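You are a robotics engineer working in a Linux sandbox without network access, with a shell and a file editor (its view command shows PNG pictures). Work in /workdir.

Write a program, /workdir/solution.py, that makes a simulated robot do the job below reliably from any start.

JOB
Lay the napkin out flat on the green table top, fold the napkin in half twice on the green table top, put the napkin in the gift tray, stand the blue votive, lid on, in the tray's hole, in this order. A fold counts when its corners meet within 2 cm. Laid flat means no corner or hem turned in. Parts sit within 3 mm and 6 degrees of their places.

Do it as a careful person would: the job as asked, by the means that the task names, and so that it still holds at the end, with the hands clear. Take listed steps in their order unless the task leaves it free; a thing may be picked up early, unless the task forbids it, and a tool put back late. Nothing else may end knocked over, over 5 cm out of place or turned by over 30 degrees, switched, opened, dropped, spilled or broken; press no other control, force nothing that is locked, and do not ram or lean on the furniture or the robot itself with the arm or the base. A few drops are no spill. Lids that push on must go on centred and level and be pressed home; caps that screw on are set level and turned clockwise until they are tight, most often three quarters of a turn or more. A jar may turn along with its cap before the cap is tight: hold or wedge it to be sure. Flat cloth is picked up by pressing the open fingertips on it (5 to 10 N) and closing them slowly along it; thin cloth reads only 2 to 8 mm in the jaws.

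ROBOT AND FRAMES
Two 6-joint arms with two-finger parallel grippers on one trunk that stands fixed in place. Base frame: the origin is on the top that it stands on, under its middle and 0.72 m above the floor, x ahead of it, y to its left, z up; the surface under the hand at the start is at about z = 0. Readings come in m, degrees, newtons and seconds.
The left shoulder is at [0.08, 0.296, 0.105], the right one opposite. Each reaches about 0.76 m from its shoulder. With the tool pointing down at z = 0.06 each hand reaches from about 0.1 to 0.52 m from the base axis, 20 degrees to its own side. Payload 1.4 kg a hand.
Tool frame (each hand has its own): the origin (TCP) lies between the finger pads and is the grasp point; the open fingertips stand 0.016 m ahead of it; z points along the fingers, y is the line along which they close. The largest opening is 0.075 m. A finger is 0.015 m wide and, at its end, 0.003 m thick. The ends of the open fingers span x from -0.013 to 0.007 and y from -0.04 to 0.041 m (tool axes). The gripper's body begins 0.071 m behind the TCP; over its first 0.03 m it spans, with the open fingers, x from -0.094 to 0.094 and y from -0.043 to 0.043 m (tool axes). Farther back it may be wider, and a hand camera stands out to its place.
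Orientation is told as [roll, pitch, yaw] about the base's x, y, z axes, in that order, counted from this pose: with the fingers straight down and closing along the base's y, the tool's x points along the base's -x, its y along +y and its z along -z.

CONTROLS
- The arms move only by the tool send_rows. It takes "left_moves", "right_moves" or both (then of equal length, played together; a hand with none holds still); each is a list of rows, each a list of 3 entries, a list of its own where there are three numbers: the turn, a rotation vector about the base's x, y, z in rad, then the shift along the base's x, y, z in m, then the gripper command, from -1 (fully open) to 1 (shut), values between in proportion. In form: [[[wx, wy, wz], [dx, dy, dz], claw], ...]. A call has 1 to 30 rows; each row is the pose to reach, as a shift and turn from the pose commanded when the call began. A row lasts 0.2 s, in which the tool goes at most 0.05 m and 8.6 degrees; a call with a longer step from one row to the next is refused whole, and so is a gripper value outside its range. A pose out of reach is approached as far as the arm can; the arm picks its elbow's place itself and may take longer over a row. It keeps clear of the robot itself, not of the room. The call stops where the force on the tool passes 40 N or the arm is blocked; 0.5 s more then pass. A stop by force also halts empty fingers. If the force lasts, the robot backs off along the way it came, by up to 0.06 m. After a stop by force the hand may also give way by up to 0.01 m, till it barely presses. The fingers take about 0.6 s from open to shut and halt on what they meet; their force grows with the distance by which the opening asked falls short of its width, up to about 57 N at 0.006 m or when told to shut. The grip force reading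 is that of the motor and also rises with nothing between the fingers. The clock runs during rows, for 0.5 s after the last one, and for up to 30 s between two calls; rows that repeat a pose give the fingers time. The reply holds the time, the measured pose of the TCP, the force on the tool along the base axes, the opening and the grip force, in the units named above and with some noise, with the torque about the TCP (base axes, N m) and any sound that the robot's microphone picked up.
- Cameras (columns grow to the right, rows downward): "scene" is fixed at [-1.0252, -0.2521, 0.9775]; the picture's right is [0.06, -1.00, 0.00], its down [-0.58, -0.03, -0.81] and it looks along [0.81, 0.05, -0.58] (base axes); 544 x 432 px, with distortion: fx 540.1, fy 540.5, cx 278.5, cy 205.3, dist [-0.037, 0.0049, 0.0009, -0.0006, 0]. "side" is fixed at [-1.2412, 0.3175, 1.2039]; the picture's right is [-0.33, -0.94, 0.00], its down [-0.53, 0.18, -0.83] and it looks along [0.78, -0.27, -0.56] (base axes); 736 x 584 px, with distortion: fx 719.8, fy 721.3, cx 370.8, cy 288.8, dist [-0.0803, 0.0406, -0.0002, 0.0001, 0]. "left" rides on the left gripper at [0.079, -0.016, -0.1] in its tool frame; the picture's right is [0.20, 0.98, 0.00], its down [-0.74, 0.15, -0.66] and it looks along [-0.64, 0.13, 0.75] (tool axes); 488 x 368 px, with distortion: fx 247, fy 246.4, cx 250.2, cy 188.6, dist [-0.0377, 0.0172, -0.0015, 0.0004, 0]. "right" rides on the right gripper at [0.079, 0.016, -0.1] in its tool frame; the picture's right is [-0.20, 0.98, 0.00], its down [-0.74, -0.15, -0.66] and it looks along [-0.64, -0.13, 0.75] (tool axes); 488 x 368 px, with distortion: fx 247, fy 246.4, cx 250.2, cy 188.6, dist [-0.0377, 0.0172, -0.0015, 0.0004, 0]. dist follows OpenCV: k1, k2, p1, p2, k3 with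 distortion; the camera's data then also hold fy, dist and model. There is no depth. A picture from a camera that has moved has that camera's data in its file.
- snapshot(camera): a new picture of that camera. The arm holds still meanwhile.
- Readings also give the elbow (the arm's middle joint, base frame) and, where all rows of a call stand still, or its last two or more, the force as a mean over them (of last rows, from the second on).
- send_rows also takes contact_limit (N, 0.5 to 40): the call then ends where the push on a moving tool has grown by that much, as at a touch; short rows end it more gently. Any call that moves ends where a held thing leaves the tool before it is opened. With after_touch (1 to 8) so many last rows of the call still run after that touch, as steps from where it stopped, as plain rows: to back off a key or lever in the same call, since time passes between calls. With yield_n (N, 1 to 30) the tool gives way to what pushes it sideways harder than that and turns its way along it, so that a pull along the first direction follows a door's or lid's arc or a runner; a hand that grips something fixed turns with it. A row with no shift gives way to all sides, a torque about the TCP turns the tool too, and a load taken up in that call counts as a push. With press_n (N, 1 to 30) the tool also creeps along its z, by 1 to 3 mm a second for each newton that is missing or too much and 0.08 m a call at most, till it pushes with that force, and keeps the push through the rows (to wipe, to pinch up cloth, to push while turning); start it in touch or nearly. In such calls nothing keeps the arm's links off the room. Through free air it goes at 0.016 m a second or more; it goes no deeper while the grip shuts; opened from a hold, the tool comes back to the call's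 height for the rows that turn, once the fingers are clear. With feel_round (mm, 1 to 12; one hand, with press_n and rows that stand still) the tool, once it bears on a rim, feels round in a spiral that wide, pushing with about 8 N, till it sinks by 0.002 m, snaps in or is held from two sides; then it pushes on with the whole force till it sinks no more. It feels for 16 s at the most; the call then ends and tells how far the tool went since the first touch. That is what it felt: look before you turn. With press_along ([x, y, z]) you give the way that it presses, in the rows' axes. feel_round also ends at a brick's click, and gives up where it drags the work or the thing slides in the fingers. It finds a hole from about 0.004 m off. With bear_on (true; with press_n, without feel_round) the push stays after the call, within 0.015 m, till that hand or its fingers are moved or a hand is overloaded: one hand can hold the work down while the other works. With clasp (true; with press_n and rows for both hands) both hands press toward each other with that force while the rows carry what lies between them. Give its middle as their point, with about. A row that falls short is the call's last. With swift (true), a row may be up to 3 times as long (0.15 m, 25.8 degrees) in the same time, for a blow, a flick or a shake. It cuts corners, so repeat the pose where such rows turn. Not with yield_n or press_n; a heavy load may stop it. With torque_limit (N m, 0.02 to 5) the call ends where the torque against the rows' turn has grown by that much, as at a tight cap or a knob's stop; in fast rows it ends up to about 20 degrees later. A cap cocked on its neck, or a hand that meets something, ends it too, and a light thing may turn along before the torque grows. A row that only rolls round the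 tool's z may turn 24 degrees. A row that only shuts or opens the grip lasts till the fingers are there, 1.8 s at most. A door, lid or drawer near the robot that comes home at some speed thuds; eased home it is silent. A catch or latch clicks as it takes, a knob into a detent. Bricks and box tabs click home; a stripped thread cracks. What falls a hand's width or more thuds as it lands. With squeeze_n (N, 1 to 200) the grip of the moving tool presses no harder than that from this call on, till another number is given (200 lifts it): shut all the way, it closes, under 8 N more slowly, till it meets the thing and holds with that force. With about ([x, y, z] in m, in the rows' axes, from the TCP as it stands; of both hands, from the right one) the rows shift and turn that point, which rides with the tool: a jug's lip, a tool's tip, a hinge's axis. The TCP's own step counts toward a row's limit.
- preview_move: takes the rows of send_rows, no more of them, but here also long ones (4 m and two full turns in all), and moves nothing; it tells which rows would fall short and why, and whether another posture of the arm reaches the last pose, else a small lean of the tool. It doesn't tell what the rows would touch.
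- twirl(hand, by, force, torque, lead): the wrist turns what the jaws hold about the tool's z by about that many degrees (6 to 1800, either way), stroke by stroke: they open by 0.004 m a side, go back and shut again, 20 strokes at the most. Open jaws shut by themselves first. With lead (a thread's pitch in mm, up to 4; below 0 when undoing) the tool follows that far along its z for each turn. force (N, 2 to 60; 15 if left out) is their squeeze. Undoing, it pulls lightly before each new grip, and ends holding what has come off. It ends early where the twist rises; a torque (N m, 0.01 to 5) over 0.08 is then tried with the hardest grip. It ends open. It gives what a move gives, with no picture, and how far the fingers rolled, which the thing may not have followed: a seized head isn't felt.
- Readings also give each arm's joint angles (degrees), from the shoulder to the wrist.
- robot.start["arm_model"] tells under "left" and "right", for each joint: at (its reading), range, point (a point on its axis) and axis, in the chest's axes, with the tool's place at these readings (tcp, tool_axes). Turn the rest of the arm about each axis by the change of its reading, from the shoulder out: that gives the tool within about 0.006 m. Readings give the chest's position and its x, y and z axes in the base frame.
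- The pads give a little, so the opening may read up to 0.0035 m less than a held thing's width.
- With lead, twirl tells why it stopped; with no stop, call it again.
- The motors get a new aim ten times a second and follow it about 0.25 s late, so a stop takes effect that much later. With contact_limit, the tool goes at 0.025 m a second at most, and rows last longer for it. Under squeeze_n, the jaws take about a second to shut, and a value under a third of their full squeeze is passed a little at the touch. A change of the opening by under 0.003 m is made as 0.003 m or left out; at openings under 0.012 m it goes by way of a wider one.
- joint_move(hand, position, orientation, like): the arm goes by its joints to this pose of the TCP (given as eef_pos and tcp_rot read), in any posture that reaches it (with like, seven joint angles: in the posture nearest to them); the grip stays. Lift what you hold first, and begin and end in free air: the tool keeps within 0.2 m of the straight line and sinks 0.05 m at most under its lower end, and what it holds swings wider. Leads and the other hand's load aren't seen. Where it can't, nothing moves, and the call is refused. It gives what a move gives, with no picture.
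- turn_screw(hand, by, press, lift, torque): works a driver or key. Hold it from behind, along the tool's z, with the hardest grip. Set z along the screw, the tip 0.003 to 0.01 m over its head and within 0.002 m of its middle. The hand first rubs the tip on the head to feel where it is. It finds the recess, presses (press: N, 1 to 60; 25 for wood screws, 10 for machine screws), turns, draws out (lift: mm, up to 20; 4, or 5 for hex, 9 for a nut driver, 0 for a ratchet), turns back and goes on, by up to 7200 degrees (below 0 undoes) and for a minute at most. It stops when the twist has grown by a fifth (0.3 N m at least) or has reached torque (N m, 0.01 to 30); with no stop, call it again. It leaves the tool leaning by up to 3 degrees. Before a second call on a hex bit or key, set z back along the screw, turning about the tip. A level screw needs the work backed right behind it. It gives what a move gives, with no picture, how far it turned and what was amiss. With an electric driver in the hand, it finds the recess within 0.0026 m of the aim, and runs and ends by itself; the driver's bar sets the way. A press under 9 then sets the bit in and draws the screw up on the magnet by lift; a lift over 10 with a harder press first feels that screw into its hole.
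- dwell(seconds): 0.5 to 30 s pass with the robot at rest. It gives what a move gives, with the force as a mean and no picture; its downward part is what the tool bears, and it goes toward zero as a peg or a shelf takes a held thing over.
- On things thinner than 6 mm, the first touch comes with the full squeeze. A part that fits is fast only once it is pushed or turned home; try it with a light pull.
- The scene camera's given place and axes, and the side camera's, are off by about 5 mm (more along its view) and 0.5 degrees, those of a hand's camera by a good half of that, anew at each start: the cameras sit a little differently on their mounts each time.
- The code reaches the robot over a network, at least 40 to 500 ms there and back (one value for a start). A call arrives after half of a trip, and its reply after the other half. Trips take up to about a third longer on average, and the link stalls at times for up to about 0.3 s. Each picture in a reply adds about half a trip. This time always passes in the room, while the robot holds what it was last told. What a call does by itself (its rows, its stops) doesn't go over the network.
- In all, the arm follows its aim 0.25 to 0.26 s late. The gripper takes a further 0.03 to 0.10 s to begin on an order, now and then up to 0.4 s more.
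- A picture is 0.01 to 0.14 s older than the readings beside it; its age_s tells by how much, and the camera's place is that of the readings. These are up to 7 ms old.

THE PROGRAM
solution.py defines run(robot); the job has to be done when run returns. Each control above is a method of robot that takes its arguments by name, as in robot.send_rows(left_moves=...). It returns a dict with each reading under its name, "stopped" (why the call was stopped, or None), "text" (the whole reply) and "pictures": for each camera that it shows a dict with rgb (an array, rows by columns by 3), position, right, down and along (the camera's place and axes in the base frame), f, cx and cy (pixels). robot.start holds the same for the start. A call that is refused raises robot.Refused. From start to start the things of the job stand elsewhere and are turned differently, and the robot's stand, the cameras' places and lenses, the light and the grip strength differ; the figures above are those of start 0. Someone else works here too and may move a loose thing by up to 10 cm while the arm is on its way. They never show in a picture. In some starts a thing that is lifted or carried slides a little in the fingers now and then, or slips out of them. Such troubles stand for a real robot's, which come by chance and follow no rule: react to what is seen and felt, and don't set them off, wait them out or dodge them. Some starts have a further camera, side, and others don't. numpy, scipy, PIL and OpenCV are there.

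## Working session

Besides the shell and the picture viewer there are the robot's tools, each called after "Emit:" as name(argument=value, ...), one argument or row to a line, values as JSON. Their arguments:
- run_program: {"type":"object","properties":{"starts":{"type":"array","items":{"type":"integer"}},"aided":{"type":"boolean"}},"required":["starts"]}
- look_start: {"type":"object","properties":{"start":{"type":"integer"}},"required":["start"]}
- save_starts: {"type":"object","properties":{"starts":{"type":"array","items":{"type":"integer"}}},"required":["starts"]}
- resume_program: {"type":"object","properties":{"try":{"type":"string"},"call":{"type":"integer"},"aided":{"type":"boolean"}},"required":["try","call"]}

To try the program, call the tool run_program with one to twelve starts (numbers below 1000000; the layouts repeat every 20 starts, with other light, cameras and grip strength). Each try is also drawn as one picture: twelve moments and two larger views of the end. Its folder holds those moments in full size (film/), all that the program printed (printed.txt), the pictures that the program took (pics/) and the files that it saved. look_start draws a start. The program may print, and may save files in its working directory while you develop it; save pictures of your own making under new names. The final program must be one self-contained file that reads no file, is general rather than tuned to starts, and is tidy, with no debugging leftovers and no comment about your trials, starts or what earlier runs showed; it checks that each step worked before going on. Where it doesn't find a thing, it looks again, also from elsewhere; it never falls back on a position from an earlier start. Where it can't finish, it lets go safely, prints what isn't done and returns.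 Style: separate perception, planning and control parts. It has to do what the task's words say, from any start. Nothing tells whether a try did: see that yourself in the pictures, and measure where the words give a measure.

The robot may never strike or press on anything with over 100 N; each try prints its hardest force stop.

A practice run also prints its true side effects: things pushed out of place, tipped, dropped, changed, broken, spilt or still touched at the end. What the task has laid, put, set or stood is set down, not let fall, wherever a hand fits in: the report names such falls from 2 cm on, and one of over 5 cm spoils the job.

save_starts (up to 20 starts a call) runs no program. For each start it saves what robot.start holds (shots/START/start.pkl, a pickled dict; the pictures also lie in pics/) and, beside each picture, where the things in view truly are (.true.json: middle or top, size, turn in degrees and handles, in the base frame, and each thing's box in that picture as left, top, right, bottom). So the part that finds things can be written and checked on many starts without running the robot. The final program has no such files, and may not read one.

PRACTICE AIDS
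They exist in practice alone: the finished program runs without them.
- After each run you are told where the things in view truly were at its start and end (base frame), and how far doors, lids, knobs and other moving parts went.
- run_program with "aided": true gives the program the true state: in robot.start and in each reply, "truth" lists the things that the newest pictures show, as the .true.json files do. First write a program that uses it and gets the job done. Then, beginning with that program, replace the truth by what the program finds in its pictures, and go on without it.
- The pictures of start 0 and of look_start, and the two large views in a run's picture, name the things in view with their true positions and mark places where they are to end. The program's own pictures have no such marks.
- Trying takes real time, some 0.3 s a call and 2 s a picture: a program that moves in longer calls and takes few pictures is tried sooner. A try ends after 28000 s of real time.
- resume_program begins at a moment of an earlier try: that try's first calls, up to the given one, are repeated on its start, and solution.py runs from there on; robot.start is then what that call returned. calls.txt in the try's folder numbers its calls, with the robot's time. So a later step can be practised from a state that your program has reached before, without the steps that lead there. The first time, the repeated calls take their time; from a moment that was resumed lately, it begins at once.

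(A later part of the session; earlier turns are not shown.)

```bash
cd /workdir; cat src/d_camera.py src/e_viewplan.py src/f_colour.py src/g_calib.py src/h_eyes.py
```

```text
class View:
    """A picture with its camera's place, axes (rows: right, down, along) and lens."""

    def __init__(self, picture):
        self.rgb = picture["rgb"]
        self.place = np.array(picture["position"], float)
        u, _, vt = np.linalg.svd(np.array([picture["right"], picture["down"], picture["along"]], float))
        self.axes = u @ vt
        self.lens = np.array([[picture["f"], 0, picture["cx"]],
                              [0, picture.get("fy", picture["f"]), picture["cy"]], [0, 0, 1.0]])
        self.dist = np.array(picture.get("dist", np.zeros(5)), float)
        self.size = np.array(self.rgb.shape[1::-1])
        self.free = np.ones(self.rgb.shape[:2], bool)    # pixels that no part of the robot covers

    def pixels(self, local):
        """Pixels of points given in the camera's axes; far outside the picture for those out of view."""
        depth = np.maximum(local[..., 2], 1e-4)
        x, y = local[..., 0] / depth, local[..., 1] / depth
        r2 = np.minimum(x * x + y * y, 2.5)
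        k1, k2, p1, p2, k3 = self.dist
        grow = 1 + r2 * (k1 + r2 * (k2 + r2 * k3))
        xc, yc = np.clip(x, -2, 2), np.clip(y, -2, 2)
        u = x * grow + 2 * p1 * xc * yc + p2 * (r2 + 2 * xc * xc)
        v = y * grow + p1 * (r2 + 2 * yc * yc) + 2 * p2 * xc * yc
        return np.clip(np.stack([u, v], -1) * self.lens[[0, 1], [0, 1]] + self.lens[:2, 2], -4000, 4000)

    def project(self, points):
        return self.pixels((np.asarray(points, float) - self.place) @ self.axes.T)

    def rays(self, pixels):
        flat = cv2.undistortPoints(np.asarray(pixels, float).reshape(-1, 1, 2), self.lens, self.dist)[:, 0]
        return np.c_[flat, np.ones(len(flat))] @ self.axes

    def on_level(self, pixels, z=0.0):
        rays = self.rays(pixels)
        return self.place + rays * ((z - self.place[2]) / np.minimum(rays[:, 2], -1e-3))[:, None]

    def shows(self, pixels, border=2):
        inside = np.all((pixels >= border) & (pixels <= self.size - 1 - border), axis=-1)
        index = np.clip(np.rint(pixels).astype(int), 0, self.size - 1)
        return inside & self.free[index[..., 1], index[..., 0]]

    def cover_balls(self, centres, radii):
        covered = np.zeros(self.free.shape, np.uint8)
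        ring = np.array([heading(a) for a in np.linspace(0, 2 * np.pi, 12, endpoint=False)])
        for centre, radius in zip(centres, radii):
            local = self.axes @ (centre - self.place)
            if local[2] > 0.03:
                across = unit(np.cross(local, [0.0, 1.0, 0.0]))
                outline = local + 1.1 * radius * ring @ np.array([across, unit(np.cross(local, across))])
                cv2.fillConvexPoly(covered, cv2.convexHull(self.pixels(outline).astype(np.int32)), 1)
        self.free &= covered == 0


class HandCamera:
    """Where a hand's camera sits on the tool, and what the gripper hides from it."""

    def __init__(self, view, tool_position, tool_axes_read):
        self.model = view
        self.place = tool_axes_read.T @ (view.place - tool_position)
        self.axes = view.axes @ tool_axes_read
        self.error = np.zeros(6)       # shift and turn of the mount, from calibration

    def mount(self, error=None):
        error = self.error if error is None else error
        return self.place + error[:3], self.axes @ turn(error[3:]).T

    def tool_pixels(self, points, error=None):
        place, axes = self.mount(error)
        return self.model.pixels((np.asarray(points, float) - place) @ axes.T)

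    def free_pixels(self, opening, margin=7):
        covered = np.zeros(self.model.free.shape, np.uint8)
        parts = [np.array([[x, y, z] for x in (0.008, -0.09) for y in (-0.052, 0.052) for z in (-0.066, -0.09)])]
        for side in (-1, 1):
            finger = np.array([[0.005, 0.0, 0.018], [0.005, 0.002, 0.018], [-0.010, 0.0, 0.016],
                               [0.005, 0.028, -0.052], [0.005, 0.0, -0.066], [0.005, 0.028, -0.066],
                               [-0.05, 0.0, -0.06], [-0.05, 0.03, -0.06]])
            parts.append((finger + [0, opening / 2, 0]) * [1, side, 1])
        for part in parts:
            cv2.fillConvexPoly(covered, cv2.convexHull(self.tool_pixels(part).astype(np.int32)), 1)
        return cv2.dilate(covered, np.ones((2 * margin + 1, 2 * margin + 1), np.uint8)) == 0
def disc_points(centre, radius, z=0.0):
    ring = [np.asarray(centre[:2]) + r * heading(a) for r, n in ((radius, 12), (radius / 2, 6))
            for a in np.linspace(0, 2 * np.pi, n, endpoint=False)]
    return np.array([at_height(p, z) for p in ring + [centre]])


def best_lookout(arm, camera, targets, q_now, neighbour, lowest=0.10, sharp=900.0):
    """Joint angles from which the hand's camera sees most of `targets`, large and from above.
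    `neighbour` holds the other arm's balls, which may also block the sight;
    `sharp` is the resolution in pixels a metre beyond which nothing is gained."""
    chain, view = arm.chain, camera.model
    free = camera.free_pixels(FULL_OPENING, margin=9).astype(np.uint8)
    free[[0, -1]], free[:, [0, -1]] = 0, 0
    room = cv2.distanceTransform(free, cv2.DIST_L2, 3) - cv2.distanceTransform(1 - free, cv2.DIST_L2, 3)
    mount_place, mount_axes = camera.mount()

    def worth(q):
        position, axes = chain.pose(q)
        position = position + arm.base
        place = position + axes @ mount_place
        sight = targets - place[:, None]
        pixels = view.pixels(sight @ axes @ mount_axes.T)
        index = np.clip(np.rint(pixels).astype(int), 0, view.size - 1)
        inside = room[index[..., 1], index[..., 0]] - np.abs(pixels - index).sum(-1)
        distance = np.linalg.norm(sight, axis=2)
        steep = np.clip(-sight[..., 2] / distance, 0, 1)
        quality = np.minimum(view.lens[0, 0] * steep / distance / sharp, 1.0) ** 0.6 * steep
        reach = np.einsum("nbk,ntk->nbt", neighbour - place[:, None], sight / distance[..., None])
        aside = np.sum((neighbour - place[:, None]) ** 2, -1)[..., None] - reach ** 2
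        blocked = np.any((aside < chain.ball_radius[:, None] ** 2) & (reach > 0) & (reach < distance[:, None]), axis=1)
        value = np.mean(quality * ~blocked * np.clip(inside / 14, 0, 1) + 0.001 * np.minimum(inside, 0).clip(-200), 1)
        low = np.minimum((position + axes @ TIP)[:, 2] - 0.04 * np.abs(axes[:, 2, 1]), place[:, 2] - 0.03)
        tight = np.maximum.reduce([0.015 - arm.clearance(q, neighbour), lowest - low,
                                   0.1 * (axes[:, 2, 2] + 0.45), np.zeros(len(q))])
        return value - 20 * tight - 0.02 * np.abs(q - q_now).max(1)

    random = np.random.default_rng(0)
    low, high = arm.limits()
    low, high = low + 0.03, high - 0.03
    middle = arm.guess(targets.mean(0)) + np.radians([0, -10, -15, 0, 0, 0])
    pool = np.clip(middle + random.normal(size=(2500, 6)) * np.radians([30, 25, 25, 20, 25, 70]), low, high)
    for spread in (14, 9, 6, 4, 2.5, 1.5):
        best = pool[np.argsort(-worth(pool))[:16]]
        scatter = random.normal(size=(480, 6)) * np.radians(spread) * [0.7, 0.7, 0.7, 1, 1, 2]
        pool = np.vstack([best, np.clip(np.repeat(best, 30, 0) + scatter, low, high)])
    return pool[np.argmax(worth(pool))]
class Colours:
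    """A picture's colours, told by how they differ from the table's, which takes out the camera's cast."""

    def __init__(self, view, tint=None):
        smooth = cv2.GaussianBlur(view.rgb.astype(np.float32), (0, 0), 0.9)
        log = np.log(smooth + 6.0)
        chroma = np.dstack([log[..., 0] - log[..., 1], log[..., 2] - log[..., 1]])
        self.light, self.brightest = smooth[..., 1], smooth.max(2)
        sample = chroma[view.free & (self.light > 45) & (self.brightest < 245)][::7]
        self.tint = self._table_tint(sample, tint)
        self.red, self.blue = np.moveaxis(chroma - self.tint, 2, 0)
        self.off_table = np.hypot(self.red, 0.6 * self.blue)
        self.table = (cv2.GaussianBlur(self.off_table, (0, 0), 0.8) < 0.085) & (self.light > 25)

    @staticmethod
    def _table_tint(sample, expected):
        """The greenest of the frequent colours, near the expected one where that is given."""
        counts, a, b = np.histogram2d(*sample.T, bins=60, range=[[-0.7, 0.2]] * 2)
        cells = np.dstack(np.meshgrid(a[:-1], b[:-1], indexing="ij")) + 0.0075
        counts = ndimage.gaussian_filter(counts, 1.2)
        peaks = (counts == ndimage.maximum_filter(counts, 5)) & (counts > max(0.06 * counts.max(), 8))
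        if expected is not None:
            peaks &= np.linalg.norm(cells - expected, axis=2) < 0.11
            if not peaks.any():
                return expected
        tint = cells[peaks][np.argmin(cells[peaks] @ [1.0, 0.5])]
        for _ in range(3):
            tint = sample[np.linalg.norm(sample - tint, axis=1) < 0.05].mean(0)
        return tint.astype(np.float32)


def sample_at(image, pixels):
    return ndimage.map_coordinates(image, np.moveaxis(pixels, -1, 0)[::-1], order=1, mode="nearest")


def largest_part(mask):
    labels, count = ndimage.label(mask)
    return labels == 1 + np.argmax(np.bincount(labels.ravel(), minlength=2)[1:]) if count else mask


def half_way(profiles, steps):
    """Where each profile crosses the level half way between its two ends."""
    first, last = profiles[:, :3].mean(1, keepdims=True), profiles[:, -3:].mean(1, keepdims=True)
    share = np.clip(((profiles - first) / (last - first + 1e-9) - 0.5) * 2.5 + 0.5, 0, 1)
    return steps[-1] + (steps[1] - steps[0]) * (0.5 - share.sum(1))


def table_borders(view, colours):
    """Straight pieces of the table's outline, as pairs of rays in the camera's axes and a length
    in pixels. Seen from above, the table lies to the left of each."""
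    mask = cv2.morphologyEx(colours.table.astype(np.uint8), cv2.MORPH_OPEN, np.ones((5, 5), np.uint8))
    usable = ndimage.binary_erosion(view.free, iterations=5)
    steps, found = np.arange(-5, 5.1, 0.5), []
    for contour in cv2.findContours(mask, cv2.RETR_EXTERNAL, cv2.CHAIN_APPROX_NONE)[0]:
        if len(contour) < 120:
            continue
        pixels = contour[:, 0].astype(float)
        flat = (view.rays(pixels) @ view.axes.T)[:, :2] * view.lens[0, 0]
        vertices = cv2.approxPolyDP(flat.astype(np.float32), 3.0, True)[:, 0]
        index = np.sort([np.argmin(np.abs(flat - v).sum(1)) for v in vertices])
        for a, b in zip(index, np.r_[index[1:], index[0] + len(pixels)]):
            piece = pixels[np.arange(a + 4, b - 3) % len(pixels)]
            piece = piece[usable[piece[:, 1].astype(int), piece[:, 0].astype(int)]]
            if len(piece) < 35:
                continue
            along = unit(piece[-1] - piece[0])
            outward = np.array([-along[1], along[0]])
            profiles = sample_at(colours.off_table, piece[:, None] + steps[:, None] * outward)
            points = (view.rays(piece + half_way(profiles, steps)[:, None] * outward) @ view.axes.T)[:, :2]
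            line = cv2.fitLine(points.astype(np.float32) * view.lens[0, 0], cv2.DIST_L1, 0, 0.01, 0.01)[:, 0]
            direction, middle = line[:2] * np.sign(line[:2] @ along), line[2:] / view.lens[0, 0]
            aside = (points - middle) @ [-direction[1], direction[0]] * view.lens[0, 0]
            if np.median(np.abs(aside)) < 0.5:
                ends = middle + np.percentile((points - middle) @ direction, [12, 88])[:, None] * direction
                found.append((np.c_[ends, np.ones(2)], len(piece)))
    return found


def table_extent(view, colours):
    """Lowest and highest x and y of the table top, as far as the picture shows it."""
    xs, ys = np.arange(-0.4, 1.0, 0.005), np.arange(-1.5, 1.5, 0.005)
    pixels = view.project(np.dstack(np.meshgrid(xs, ys, [0.0], indexing="ij")))
    green = (sample_at(colours.table.astype(np.float32), pixels) > 0.5) & view.shows(pixels)
    extent = []
    for values, cover in ((xs, green.sum(1)), (ys, green.sum(0))):
        inside = cover > 0.2 * cover.max()
        inside &= largest_part(ndimage.binary_dilation(inside, iterations=30 if values is ys else 2))
        extent += [values[inside].min(), values[inside].max()]
    return np.array(extent)


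def fingertip_pixel(colours, expected, pointing):
    """The end of a finger that is seen against the table, near where it is expected."""
    along, across = np.meshgrid(np.arange(-22, 14, 0.5), np.arange(-16, 16.1, 0.5), indexing="ij")
    pixels = expected + along[..., None] * pointing + across[..., None] * [-pointing[1], pointing[0]]
    behind = sample_at(colours.table.astype(np.float32), pixels) > 0.5
    if behind[along > 8].mean() < 0.97 or behind[np.abs(across) > 14].mean() < 0.6:
        return None
    light = sample_at(colours.light, pixels)
    level = np.median(light[behind])
    finger_level = np.percentile(light[along < -14], 15)
    if finger_level > 0.75 * level:
        return None
    finger = largest_part(light < (level + finger_level) / 2)
    end = along[finger].max()
    return pixels[finger & (along > end - 2.5)].mean(0) if -12 < end < 10 else None
class Calibration:
    """Finds each arm's joint offsets, the shift of its base and its camera's mount from the table's
    edges and the fingertips in its pictures. The edges' places and each picture's play are found too."""

    ARM_SPREAD = np.r_[np.radians([0.4, 0.5, 0.5, 3.0, 3.0, 3.0]), [0.02] * 3, [0.003] * 3, np.radians([0.35] * 3)]
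    PLAY_SPREAD = np.radians([0.06, 0.06, 0.08, 0.2, 0.2, 0.2])
    HOME, HOME_SPREAD = np.array([0.3, 0.24, 0.115]), np.array([0.003, 0.003, 0.0015])   # where readings are truest
    SEEN_TIP = np.array([0.0055, 0.0015, 0.016])     # the finger's corner that its camera sees, jaws shut
    OUTWARD = np.array([[-1.0, 0, 0], [1.0, 0, 0], [0, -1.0, 0], [0, 1.0, 0]])
    KEPT = 14

    def __init__(self, arms, cameras, extent):
        self.arms, self.cameras = arms, cameras
        self.rough_extent, self.extent = extent.copy(), extent.copy()
        self.sightings = []
        self.tips = {h: {-1: [], 1: []} for h in HANDS}
        self.home = {h: a.reach(self.HOME * [1, np.sign(a.chain.foot[1]), 1], TOOL_DOWN[None])[0][0] for h, a in arms.items()}

    def unknowns(self, hand):
        return np.r_[self.arms[hand].offset, self.arms[hand].base, self.cameras[hand].error]

    def camera_pose(self, hand, q_read, x=None):
        """Place and axes of a hand's camera for the unknowns x; both arguments may be stacks."""
        camera, x = self.cameras[hand], self.unknowns(hand) if x is None else x
        position, axes = self.arms[hand].chain.pose(q_read + x[..., :6])
        place = position + x[..., 6:9] + (axes @ (camera.place + x[..., 9:12])[..., None])[..., 0]
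        return place, camera.axes @ np.swapaxes(axes @ turn(x[..., 12:15]), -1, -2)

    def joints_of(self, hand, q_read, view):
        """The joint readings at the moment of a picture, from the camera's place that comes with it."""
        def errors(q):
            place, axes = self.camera_pose(hand, q, np.zeros(15))
            return np.c_[(place - view.place) / 0.001, turn_vector(view.axes.T @ axes) / 0.0007, (q - q_read) / 0.003]
        error, slope = self._linearise(errors, q_read)
        return q_read - np.linalg.lstsq(slope, error, rcond=None)[0]

    def add_picture(self, hand, q_read, opening, view, colours):
        """Takes in a picture, and gives the view its camera's true place and axes."""
        for side in (-1, 1):
            corner = (self.SEEN_TIP + [0, opening / 2, 0]) * [1, side, 1]
            expected, root = self.cameras[hand].tool_pixels([corner, corner + [-0.003, 0.007 * side, -0.026]], np.zeros(6))
            pixel = fingertip_pixel(colours, expected, unit(expected - root)) if opening > 0.07 else None
            if pixel is not None:
                self.tips[hand][side].append(np.r_[corner, pixel])
        sighting = dict(hand=hand, q=q_read, borders=table_borders(view, colours), play=np.zeros(6))
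        if sighting["borders"]:
            own = [s for s in self.sightings if s["hand"] == hand]
            if len(own) >= self.KEPT:
                weakest = min(own, key=lambda s: s["weight"])
                self.sightings = [s for s in self.sightings if s is not weakest]
            self.sightings.append(sighting)
            self.fit()
        view.place, view.axes = self.camera_pose(hand, q_read + sighting["play"])

    def _match(self, sighting, gate):
        """The borders of a picture that lie along an edge of the table: rays, edge numbers, weights."""
        hand = sighting["hand"]
        place, axes = self.camera_pose(hand, sighting["q"] + sighting["play"])
        matched = []
        for rays, length in sighting["borders"]:
            sight = rays @ axes
            if np.any(sight[:, 2] > -0.25 * np.linalg.norm(sight, axis=1)):
                continue
            ends = place - sight * (place[2] / sight[:, 2:])
            outward = self.OUTWARD @ unit(np.cross(ends[1] - ends[0], UP))
            edge = int(np.argmax(outward))
            aside = abs(ends[:, edge // 2].mean() - self.extent[edge])
            if outward[edge] > 0.97 and aside < gate * (0.5 + 1.5 * np.linalg.norm(ends.mean(0) - place)):
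                matched += [(ray, edge, min(length / 100, 1.0) ** 0.5 / 0.6) for ray in rays]
        sighting["weight"] = sum(m[2] for m in matched)
        return [np.array(column) for column in zip(*matched)]

    def _edge_errors(self, hand, q, x, rays, edges):
        """Pixels by which the rays miss their edges; rows of x hold an arm's unknowns and the extent."""
        place, axes = self.camera_pose(hand, q, x)
        across = np.abs(self.OUTWARD[edges])
        to_edge = across * x[:, 15 + edges, None] - place[:, None]
        normal = np.cross(to_edge, np.cross(across, UP)) @ np.swapaxes(axes, 1, 2)
        return np.sum(normal * rays, -1) / np.linalg.norm(normal[..., :2], axis=-1) * self.cameras[hand].model.lens[0, 0]

    def _arm_errors(self, hand, x):
        """What is known of one arm alone, in standard deviations."""
        chain, home = self.arms[hand].chain, self.home[hand]
        errors = [x / self.ARM_SPREAD, (chain.pose(home + x[:, :6])[0] + x[:, 6:9] - chain.pose(home)[0]) / self.HOME_SPREAD]
        for seen in filter(None, self.tips[hand].values()):
            seen = np.median(seen, axis=0)
            errors.append(np.array([self.cameras[hand].tool_pixels(seen[:3], row[9:]) - seen[3:] for row in x]) / 0.8)
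        return np.hstack(errors)

    @staticmethod
    def _linearise(function, x):
        values = function(x + np.vstack([np.zeros(len(x)), 1e-5 * np.eye(len(x))]))
        return values[0], (values[1:] - values[0]).T / 1e-5

    def fit(self):
        size = 34 + 6 * len(self.sightings)
        own, edges = {h: np.arange(15) + 15 * i for i, h in enumerate(HANDS)}, np.arange(30, 34)
        for gate, softness in ((0.06, 12.0), (0.06, 6.0), (0.03, 3.0), (0.02, 1.5), (0.02, 1.5)):
            blocks = [(edges, (self.extent - self.rough_extent) / 0.02, np.eye(4) / 0.02)]
            for hand, columns in own.items():
                blocks.append((columns, *self._linearise(lambda x: self._arm_errors(hand, x), self.unknowns(hand))))
            for i, sighting in enumerate(self.sightings):
                hand, play = sighting["hand"], 34 + 6 * i + np.arange(6)
                spread = self.PLAY_SPREAD * np.hypot(1, np.linalg.norm(sighting["play"] / self.PLAY_SPREAD) / 2.5)
                blocks.append((play, sighting["play"] / spread, np.diag(1 / spread)))
                matched, q = self._match(sighting, gate), sighting["q"] + sighting["play"]
                if matched:
                    error, slope = self._linearise(lambda x: self._edge_errors(hand, q, x, *matched[:2]),
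                                                   np.r_[self.unknowns(hand), self.extent])
                    weight = matched[2] / np.hypot(1, error / softness)
                    blocks.append((np.r_[own[hand], edges, play], error * weight, np.c_[slope, slope[:, :6]] * weight[:, None]))
            normal, gradient = np.zeros((size, size)), np.zeros(size)
            for columns, error, slope in blocks:
                normal[np.ix_(columns, columns)] += slope.T @ slope
                gradient[columns] += slope.T @ error
            step = -np.linalg.solve(normal, gradient)
            for hand, columns in own.items():
                arm, camera = self.arms[hand], self.cameras[hand]
                arm.offset, arm.base, camera.error = np.split(self.unknowns(hand) + step[columns], [6, 9])
            self.extent += step[edges]
            for sighting, change in zip(self.sightings, step[34:].reshape(-1, 6)):
                sighting["play"] += change
class Eyes:
    """Takes pictures and hands them on with true camera poses, colours and the robot masked out."""

    def __init__(self, motion, start):
        self.motion = motion
        self.tints = {}
        self.scene = self._prepare("scene", start["pictures"]["scene"])
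        extent = table_extent(self.scene, self.scene.colours)
        self.room = Room(extent[1] - 0.02, [arm.chain.foot for arm in motion.arms.values()])
        self.cameras = {}
        for hand, arm in motion.arms.items():
            arm.room = self.room
            self.cameras[hand] = HandCamera(View(start["pictures"][hand]), *arm.chain.pose(motion.read_joints(hand)))
        self.calibration = Calibration(motion.arms, self.cameras, extent)
        for hand in HANDS:
            self._prepare(hand, start["pictures"][hand])

    def _prepare(self, camera, picture):
        view, motion = View(picture), self.motion
        if camera in HANDS:
            opening = float(motion.reading(camera, "opening"))
            view.free = self.cameras[camera].free_pixels(opening)
        view.colours = Colours(view, self.tints.get(camera, self.tints.get("scene")))
        self.tints[camera] = view.colours.tint
        if camera in HANDS:
            q = self.calibration.joints_of(camera, motion.read_joints(camera), view)
            self.calibration.add_picture(camera, q, opening, view, view.colours)
            if len(self.calibration.sightings) > 2:
                self.room.table_back = self.calibration.extent[1]
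        for hand, arm in motion.arms.items():
            seen = arm.chain.ball_link < (3 if hand == camera else 6)
            view.cover_balls(arm.balls(motion.joints(hand))[seen], arm.chain.ball_radius[seen])
        return view

    def picture(self, camera):
        return self._prepare(camera, self.motion.robot.snapshot(camera=camera)["pictures"][camera])

    def look(self, targets, **wishes):
        """Takes each hand to where it sees its targets well, and returns their views."""
        motion = self.motion
        postures = {h: motion.aimed_joints(h) for h in HANDS}
        for hand, points in targets.items():
            neighbour = motion.arms[OTHER[hand]].balls(postures[OTHER[hand]])
            postures[hand] = best_lookout(motion.arms[hand], self.cameras[hand], points, motion.joints(hand), neighbour, **wishes)
        motion.travel({h: postures[h] for h in targets}, FULL_OPENING)
        return [self.picture(h) for h in targets]

    def open_table(self, points, eye):
        """Which points lie on the table, and are not hidden from `eye` by the mast or the arms' feet."""
        x, y = points[..., 0], points[..., 1]
        x0, x1, y0, y1 = self.calibration.extent
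        free = (x > x0 + 0.005) & (x < x1 - 0.005) & (y > y0 + 0.005) & (y < y1 - 0.005)
        for arm in self.motion.arms.values():
            free &= (np.abs(x - arm.chain.foot[0]) > 0.039) | (np.abs(y - arm.chain.foot[1]) > 0.104)
        for z in (0.0, 0.02, 0.04):
            shadow = eye[:2] * z / (z - eye[2])
            free &= np.hypot(x - shadow[0], y - shadow[1]) > (Room.MAST_FOOT_RADIUS + 0.003) * eye[2] / (eye[2] - z)
        return free
```

```bash
cd /workdir; cat src/i_cloth.py src/j_grip.py src/k_flatplan.py
```

```text
SIDE = 0.312                             # the napkin
STRIPE_PERIOD, STRIPE_WIDTH = 0.039, 0.0097


class TopView:
    """A picture laid onto a level plane, one cell a millimetre; x runs along the columns."""

    CELL = 0.001

    def __init__(self, view, centre, reach, z=0.001):
        self.view, self.z = view, z
        self.origin = np.asarray(centre[:2], float) - reach
        steps = np.arange(0, 2 * reach, self.CELL)
        self.points = np.dstack(np.meshgrid(steps + self.origin[0], steps + self.origin[1], [z]))
        self.pixels = view.project(self.points).astype(np.float32)
        self.seen = view.shows(self.pixels)
        self.red, self.blue, self.light = (self.layer(x) for x in (view.colours.red, view.colours.blue, view.colours.light))

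    def layer(self, image):
        return cv2.remap(image, self.pixels, None, cv2.INTER_LINEAR)

    def at(self, layer, xy):
        return sample_at(layer.astype(np.float32, copy=False), (np.asarray(xy) - self.origin) / self.CELL)

    def outline(self, mask):
        """The mask's outer contours, anticlockwise, with points a millimetre apart."""
        loops = []
        for contour in cv2.findContours(mask.astype(np.uint8), cv2.RETR_EXTERNAL, cv2.CHAIN_APPROX_NONE)[0]:
            if len(contour) > 40:
                points = ndimage.gaussian_filter1d(contour[::-1, 0] * self.CELL + self.origin, 1.2, axis=0, mode="wrap")
                arc = np.r_[0, np.cumsum(np.linalg.norm(np.diff(points, axis=0), axis=1))]
                even = np.arange(0, arc[-1], self.CELL)
                loops.append(np.c_[np.interp(even, arc, points[:, 0]), np.interp(even, arc, points[:, 1])])
        return loops


class Corner:
    """A pointed place of the cloth's outline. `sides` are the directions of its two edges, the
    cloth lying to the left of the first; `score` tells how much it looks like a corner of the napkin."""

    def __init__(self, point, sides, score, hem, hemmed_side, eye):
        self.point, self.sides, self.score = point, sides, score
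        self.hem, self.hemmed_side = hem, hemmed_side     # white hem or not; the side that the stripes run along
        self.eye = eye

    @property
    def inward(self):
        return unit(self.sides.sum(0))


class ClothView(TopView):
    """The napkin in one picture."""

    def __init__(self, view, centre, reach, open_table, z=0.001):
        super().__init__(view, centre, reach, z)
        self.seen &= open_table(self.points, view.place)
        self._mend_clipping()
        orange = (self.red > 0.5) & (self.blue > -0.45 * self.red) & self.seen
        orange = cv2.morphologyEx(orange.astype(np.uint8), cv2.MORPH_OPEN, np.ones((3, 3), np.uint8))
        near = cv2.distanceTransform(1 - orange, cv2.DIST_L2, 3) < 0.016 / self.CELL
        self.cloth = ndimage.binary_opening((self.red > 0.135) & near & self.seen, iterations=2)
        self.table = self.seen & (self.red < 0.135)
        self.area = self.cloth.sum() * self.CELL ** 2

    def _mend_clipping(self):
        """Where the picture clips, white stripes lose their hue, and glare on the table looks like them."""
        level = self.layer(self.view.colours.brightest)
        disc = cv2.getStructuringElement(cv2.MORPH_ELLIPSE, (17, 17))
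        glare = cv2.morphologyEx(((level > 226) & (self.red < 0.3)).astype(np.uint8), cv2.MORPH_OPEN, disc)
        glare = ndimage.binary_dilation(glare, iterations=6) & (self.red < 0.3)
        self.red = np.where(glare, 0.0, np.maximum(self.red, 0.25 * np.clip((level - 226) / 20, 0, 1))).astype(np.float32)

    def edge_line(self, points):
        """A point and the direction of the line through a piece of outline, and how far the piece strays from it."""
        along = unit(points[-1] - points[0])
        outward, steps = np.array([along[1], -along[0]]), np.arange(-0.005, 0.0041, 0.0005)
        points = points + half_way(self.at(self.red, points[:, None] + steps[:, None] * outward), steps)[:, None] * outward
        middle = points.mean(0)
        direction = np.linalg.svd(points - middle, full_matrices=False)[2][0]
        direction *= np.sign(direction @ along)
        return middle, direction, float(np.std((points - middle) @ [-direction[1], direction[0]]))

    def corners(self):
        found = []
        for loop in self.outline(self.cloth):
            ahead, behind = np.roll(loop, -11, 0) - loop, np.roll(loop, 11, 0) - loop
            angle = (np.arctan2(behind[:, 1], behind[:, 0]) - np.arctan2(ahead[:, 1], ahead[:, 0])) % (2 * np.pi)
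            for i in np.nonzero((angle == ndimage.minimum_filter1d(angle, 21, mode="wrap")) & (angle < np.radians(135)))[0]:
                around = np.roll(loop, 30 - i, 0)[:61]
                outside = loop[i] + 0.006 * np.array([heading(a) for a in np.linspace(0, 6.28, 12)])
                if len(around) == 61 and self.at(self.seen, outside).min() > 0.5:
                    found.append(self._judge(around))
        return sorted(found, key=lambda c: -c.score)

    def _judge(self, around):
        """The corner at the middle of 61 points of outline."""
        (a, first, stray_a), (b, second, stray_b) = self.edge_line(around[35:50]), self.edge_line(around[11:26])
        sides, apex = np.array([first, -second]), around[30]
        angle = (bearing(sides[1]) - bearing(sides[0])) % (2 * np.pi)
        point = apex
        if np.radians(50) < angle < np.radians(140):
            point = a + first * np.linalg.solve(np.c_[first, second], b - a)[0]
        blunt = max((apex - point) @ unit(sides.sum(0)) - 0.003, 0.0)
        if blunt > 0.003:
            point = apex
        steps = np.arange(0.003, 0.046, 0.0015)
        u, v = np.meshgrid(steps, steps, indexing="ij")
        patch = point + u[..., None] * sides[0] + v[..., None] * sides[1]
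        red = self.at(self.red, patch)
        whiteness = np.clip((np.percentile(red, 75) * 0.93 - red) / 0.36, 0, 1)
        weight = np.exp(-(u * u + v * v) / (2 * 0.02 ** 2)) * self.at(self.seen, patch)
        missing = np.average(red < 0.135, weights=weight + 1e-9)
        fits = []
        for hemmed_side, depth in enumerate((v, u)):
            for hem in (True, False):
                phase = wrap((depth if hem else -depth) - STRIPE_WIDTH / 2, STRIPE_PERIOD)
                phase = np.where(hem | (depth > STRIPE_WIDTH), phase, 1.0)
                white = np.clip((STRIPE_WIDTH / 2 - np.abs(phase)) / 0.004 + 0.5, 0, 1)
                fits.append((np.average(np.abs(white - whiteness), weights=weight + 1e-9), hem, hemmed_side))
        misfit, hem, hemmed_side = min(fits)
        faults = np.array([(angle - np.pi / 2) / np.radians(14), blunt / 0.002, max(stray_a, stray_b) / 0.0009,
                           misfit / 0.2, missing / 0.2])
        corner = Corner(point, sides, float(1 / (1 + 0.25 * faults @ faults) ** 2), hem, hemmed_side, self.view.place)
        corner.faults = faults
        return corner


class ClothMap:
    """The napkin as several pictures show it together."""

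    def __init__(self, centre, reach, open_table):
        self.centre, self.reach, self.open_table = centre, reach, open_table
        self.views = []

    def add(self, view):
        latest = ClothView(view, self.centre, self.reach, self.open_table)
        self.views.append(latest)
        self.table = np.any([v.table for v in self.views], axis=0)
        self.cloth = np.any([v.cloth for v in self.views], axis=0) & ~self.table
        if self.cloth.any():
            self.cloth &= largest_part(ndimage.binary_dilation(self.cloth, iterations=25))
        self.points = latest.points[self.cloth]
        self.area = self.cloth.sum() * latest.CELL ** 2

    def unseen_rim(self):
        """Points next to the cloth that no picture has shown yet."""
        grid = self.views[0]
        rim = ndimage.binary_dilation(self.cloth, iterations=10) & ~np.any([v.seen for v in self.views], axis=0)
        points = grid.points[rim]
        return points[self.open_table(points, np.array([0.2, 0.0, 1.0]))]

    def corners(self):
        """All pictures' corners, best first, each only once."""
        kept = []
        for corner in sorted((c for v in self.views for c in v.corners()), key=lambda c: -c.score):
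            if all(np.linalg.norm(corner.point - k.point) > 0.014 for k in kept):
                kept.append(corner)
        return kept

    def edge_from(self, corner, side):
        """The outline from a corner on, along one of its sides, for as long as it leads away from it."""
        loops = self.views[0].outline(self.cloth)
        if not loops:
            return np.zeros((0, 2))
        loop = min(loops, key=lambda points: np.linalg.norm(points - corner.point, axis=1).min())[::1 - 2 * side]
        points = np.roll(loop, -np.argmin(np.linalg.norm(loop - corner.point, axis=1)), 0)[:340]
        distance = np.linalg.norm(points - corner.point, axis=1)
        astray = np.nonzero((np.maximum.accumulate(distance) > distance + 0.006)
                            | (distance < 0.8 * np.arange(len(points)) * TopView.CELL - 0.012))[0]
        return points[:astray[0]] if len(astray) else points

    def rectangle(self):
        """The smallest rectangle round the cloth: its corners, anticlockwise, and the share that the cloth fills."""
        box = cv2.boxPoints(cv2.minAreaRect(self.points[:, :2].astype(np.float32) * 1000)).astype(float) / 1000
        box = box[np.argsort([bearing(p - box.mean(0)) for p in box])]
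        return box, self.area / np.prod(np.linalg.norm(box[1:3] - box[:2], axis=1) + TopView.CELL)
YAWS = np.radians(np.arange(0, 360, 15))


def turned(vectors, angle):
    return vectors @ turn(UP * angle)[:2, :2].T


class Hold:
    """A place to pinch the cloth: the point where two edges meet, and the edges' inward normals.
    `line` is the direction in which the cloth will be pulled taut from there."""

    OPENING = 0.036

    def __init__(self, point, inward, line, margin=0.010, corner=None):
        self.point, self.inward, self.line, self.margin, self.corner = np.array(point[:2]), inward, line, margin, corner
        self.normals = np.array([heading(inward - np.pi / 4), heading(inward + np.pi / 4)])

    @classmethod
    def at_corner(cls, corner, line):
        return cls(corner.point, bearing(corner.inward), line, corner=corner)

    def moved(self, point, angle):
        return Hold(point, self.inward + angle, self.line + angle, self.margin)

    def gather(self, yaw):
        """How the hand moves while it shuts, so that neither finger pulls at the rest of the cloth."""
        closing = np.stack([-np.sin(yaw), np.cos(yaw)], -1)
        return self.OPENING / 2 * np.abs(closing @ self.normals.T) @ self.normals

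    def open_place(self, yaw):
        return self.point + self.margin * self.normals.sum(0) + self.gather(yaw)

    def shut_place(self, yaw):
        return self.open_place(yaw) + self.gather(yaw)


class Grips:
    """The postures in which a hand has both fingertips on the table at a hold, cheapest first."""

    LEANS = np.radians([0, 8, -8, 16, -16, 24, -24, 31, -31, 38, -38, 45, -45])

    def __init__(self, arm, hold, yaws, neighbour=None):
        index, leans = (x.ravel() for x in np.meshgrid(np.arange(len(yaws)), self.LEANS))
        axes = turn(yaws[index, None] * UP) @ TOOL_DOWN @ turn(leans[:, None] * [0.0, 1.0, 0.0])
        q, reached = arm.reach(np.c_[hold.open_place(yaws[index]), np.full(len(index), 0.004)], axes)
        clearance = arm.clearance(q, neighbour)
        costs = (leans / np.radians(35)) ** 2 + 0.3 * (q[:, 5] / np.radians(100)) ** 4 + 20 * np.maximum(0.01 - clearance, 0)
        order = [i for i in np.argsort(costs) if reached[i] and clearance[i] > 0]
        self.q, self.axes, self.index, self.costs = q[order], axes[order], index[order], costs[order]

    def by_yaw(self, count):
        """For each yaw, the least cost and the grip that has it."""
        costs, choice = np.full(count, np.inf), np.zeros(count, int)
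        costs[self.index[::-1]], choice[self.index[::-1]] = self.costs[::-1], np.arange(len(self.q))[::-1]
        return costs, choice


def paired_grips(arms, grips, count):
    """For each two yaws (left, right): the least cost of grips that leave room between the arms, and these grips."""
    left, right = grips["left"], grips["right"]
    costs, choice = np.full((count, count), np.inf), np.zeros((count, count, 2), int)
    if len(left.q) and len(right.q):
        radii, a, b = arms["left"].chain.ball_radius, arms["left"].balls(left.q), arms["right"].balls(right.q)
        apart = cdist(a.reshape(-1, 3), b.reshape(-1, 3)).reshape(len(a), len(radii), len(b), len(radii))
        room = (apart - radii[:, None, None] - radii).min((1, 3)) - Arm.NEIGHBOUR_MARGIN
        total = np.where(room > 0.004, left.costs[:, None] + right.costs + 15 * np.maximum(0.025 - room, 0), np.inf)
        i, j = np.unravel_index(np.argsort(-total, axis=None), total.shape)
        costs[left.index[i], right.index[j]], choice[left.index[i], right.index[j]] = total[i, j], np.c_[i, j]
    return costs, choice


class Carry:
    """Grips that take the cloth at `holds` and lay it down at `goals`, each hand turning with it.
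    `cost` is infinite if there are none."""

    TWIST_COST = 0.25        # for a hand that turns one step more or less than the cloth

    def __init__(self, arms, holds, goals):
        self.holds, self.goals, count = holds, goals, len(YAWS)
        turns = {h: goals[h].inward - holds[h].inward for h in holds}
        take = {h: Grips(arms[h], holds[h], YAWS) for h in holds}
        lay = {h: Grips(arms[h], goals[h], YAWS + turns[h]) for h in holds}
        if len(holds) == 2:
            (take_costs, take_choice), (lay_costs, lay_choice) = (paired_grips(arms, g, count) for g in (take, lay))
            hands = HANDS
        else:
            hands = tuple(holds)
            (take_costs, take_choice), (lay_costs, lay_choice) = (g[hands[0]].by_yaw(count) for g in (take, lay))
        for axis, hand in enumerate(hands):
            start, end = arms[hand].facing(holds[hand].point), arms[hand].facing(goals[hand].point)
            wound_up = np.abs(wrap(YAWS - start) + turns[hand] + start - end) > np.radians(170)
            np.moveaxis(take_costs, axis, 0)[wound_up] = np.inf
        twists = list(itertools.product((0, -1, 1, -2, 2), repeat=len(hands)))
        totals = np.array([take_costs + np.roll(lay_costs, np.negative(t), range(len(hands))) + self.TWIST_COST * np.dot(t, t)
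                           for t in twists])
        twist, *first = np.unravel_index(np.argmin(totals), totals.shape)
        self.cost = float(totals.min())
        if np.isfinite(self.cost):
            last = (np.array(first) + twists[twist]) % count
            self.take = {h: take[h].q[i] for h, i in zip(hands, np.atleast_1d(take_choice[tuple(first)]))}
            self.lay = {h: lay[h].axes[i] for h, i in zip(hands, np.atleast_1d(lay_choice[tuple(last)]))}
NEAR_EDGE, FAR_EDGE = 0.064, 0.366       # the flat napkin's edges, between the mast and the sill


class Spread:
    """Two holds on one edge, the cloth lying to the left of the way from the first to the second. They are
    surely `width` apart on the cloth, and at most `widest`. `promise` tells how much spreading them will do."""

    def __init__(self, first, second, width, widest, promise):
        self.first, self.second, self.width, self.widest, self.promise = first, second, width, widest, promise
        self.carry = self.edge = None

    def plan(self, arms):
        """Chooses the hands, and with them whether the held edge is laid down near or far."""
        line = bearing(self.second.point - self.first.point)
        for hands, edge, laid_line in ((HANDS, NEAR_EDGE, -np.pi / 2), (HANDS[::-1], FAR_EDGE, np.pi / 2)):
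            swing = wrap(laid_line - line)
            if abs(swing) < np.radians(115):
                holds = dict(zip(hands, (self.first, self.second)))
                goals = {h: hold.moved([edge, SIGN[h] * self.widest / 2], swing + wrap(line + back - hold.line))
                         for (h, hold), back in zip(holds.items(), (0.0, np.pi))}
                carry = Carry(arms, holds, goals)
                if np.isfinite(carry.cost) and (self.carry is None or carry.cost < self.carry.cost):
                    self.carry, self.edge = carry, edge
        return self.promise / (1 + 0.03 * self.carry.cost) if self.carry else 0.0


def corner_pair_spreads(napkin, corners):
    """Spreads by two corners that may be neighbours."""
    for a, b in itertools.permutations(corners, 2):
        apart = np.linalg.norm(b.point - a.point)
        if not 0.1 < apart < SIDE + 0.015:
            continue
        edge = napkin.edge_from(a, 0)
        off = np.linalg.norm(edge - b.point, axis=1)
        traced = np.argmin(off) * TopView.CELL if len(edge) and off.min() < 0.01 else None
        stripes_agree = (a.hemmed_side, b.hemmed_side) == ((0, 1) if a.hem == b.hem else (1, 0))
        line = bearing(b.point - a.point)
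        lines = bearing(a.sides[0]), bearing(b.sides[1])
        askew = max(abs(wrap(lines[0] - line)), abs(wrap(lines[1] - line - np.pi)))
        if askew > np.radians(100) or not (stripes_agree or traced):
            continue
        whole = traced is not None and traced > SIDE - 0.02
        promise = (a.score * b.score) ** 0.3 * (1.5 if whole else 0.9) * (1.0 if stripes_agree else 0.55)
        width = SIDE if whole and stripes_agree else min(apart, SIDE)
        yield Spread(Hold.at_corner(a, lines[0]), Hold.at_corner(b, lines[1]), width, SIDE, promise / (1 + 0.15 * askew))


def edge_spreads(napkin, corners):
    """Spreads by a corner and a place farther along one of its edges: they bare the edge on its other side."""
    for corner, side in itertools.product(corners, (0, 1)):
        edge = napkin.edge_from(corner, side)
        distance = np.linalg.norm(edge - corner.point, axis=1)
        for width in (0.15, 0.185, 0.22, 0.26):
            i = np.argmax(distance > width) if len(edge) else 0
            if not 20 < i < len(edge) - 5:
                break
            line, tangent = bearing(edge[i] - corner.point), bearing(edge[i + 5] - edge[i - 20])
            sense = 1 - 2 * side
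            bend = sense * wrap(line - bearing(corner.sides[side]))
            if np.radians(-15) < bend < np.radians(36):
                holds = Hold.at_corner(corner, line), Hold(edge[i], tangent + sense * 0.75 * np.pi, line + np.pi, 0.014)
                promise = corner.score ** 0.6 * (0.55 + width) * (1 - (bend / np.radians(48)) ** 2)
                yield Spread(*holds[::sense], width, width, promise)


def best_spread(napkin, arms, least_promise):
    corners = [c for c in napkin.corners() if c.score > 0.2][:6]
    spreads = sorted([*corner_pair_spreads(napkin, corners), *edge_spreads(napkin, corners)], key=lambda s: -s.promise)
    best, best_worth = None, least_promise
    for spread in spreads[:10]:
        if spread.promise > best_worth:
            worth = spread.plan(arms)
            if worth > best_worth:
                best, best_worth = spread, worth
    return best


def best_streak(napkin, arms, tried):
    """The hand, hold and posture for picking the cloth up by one pointed place, not one that was `tried`."""
    options = []
    for corner in napkin.corners()[:6]:
        hold = Hold.at_corner(corner, bearing(corner.inward))
        stale = sum(np.linalg.norm(corner.point - point) < 0.02 for point in tried)
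        for hand, arm in arms.items():
            grips = Grips(arm, hold, YAWS)
            if len(grips.q):
                options.append((0.05 * grips.costs[0] + stale - corner.score, hand, hold, grips.q[0]))
    return min(options, key=lambda option: option[0])[1:] if options else None
```

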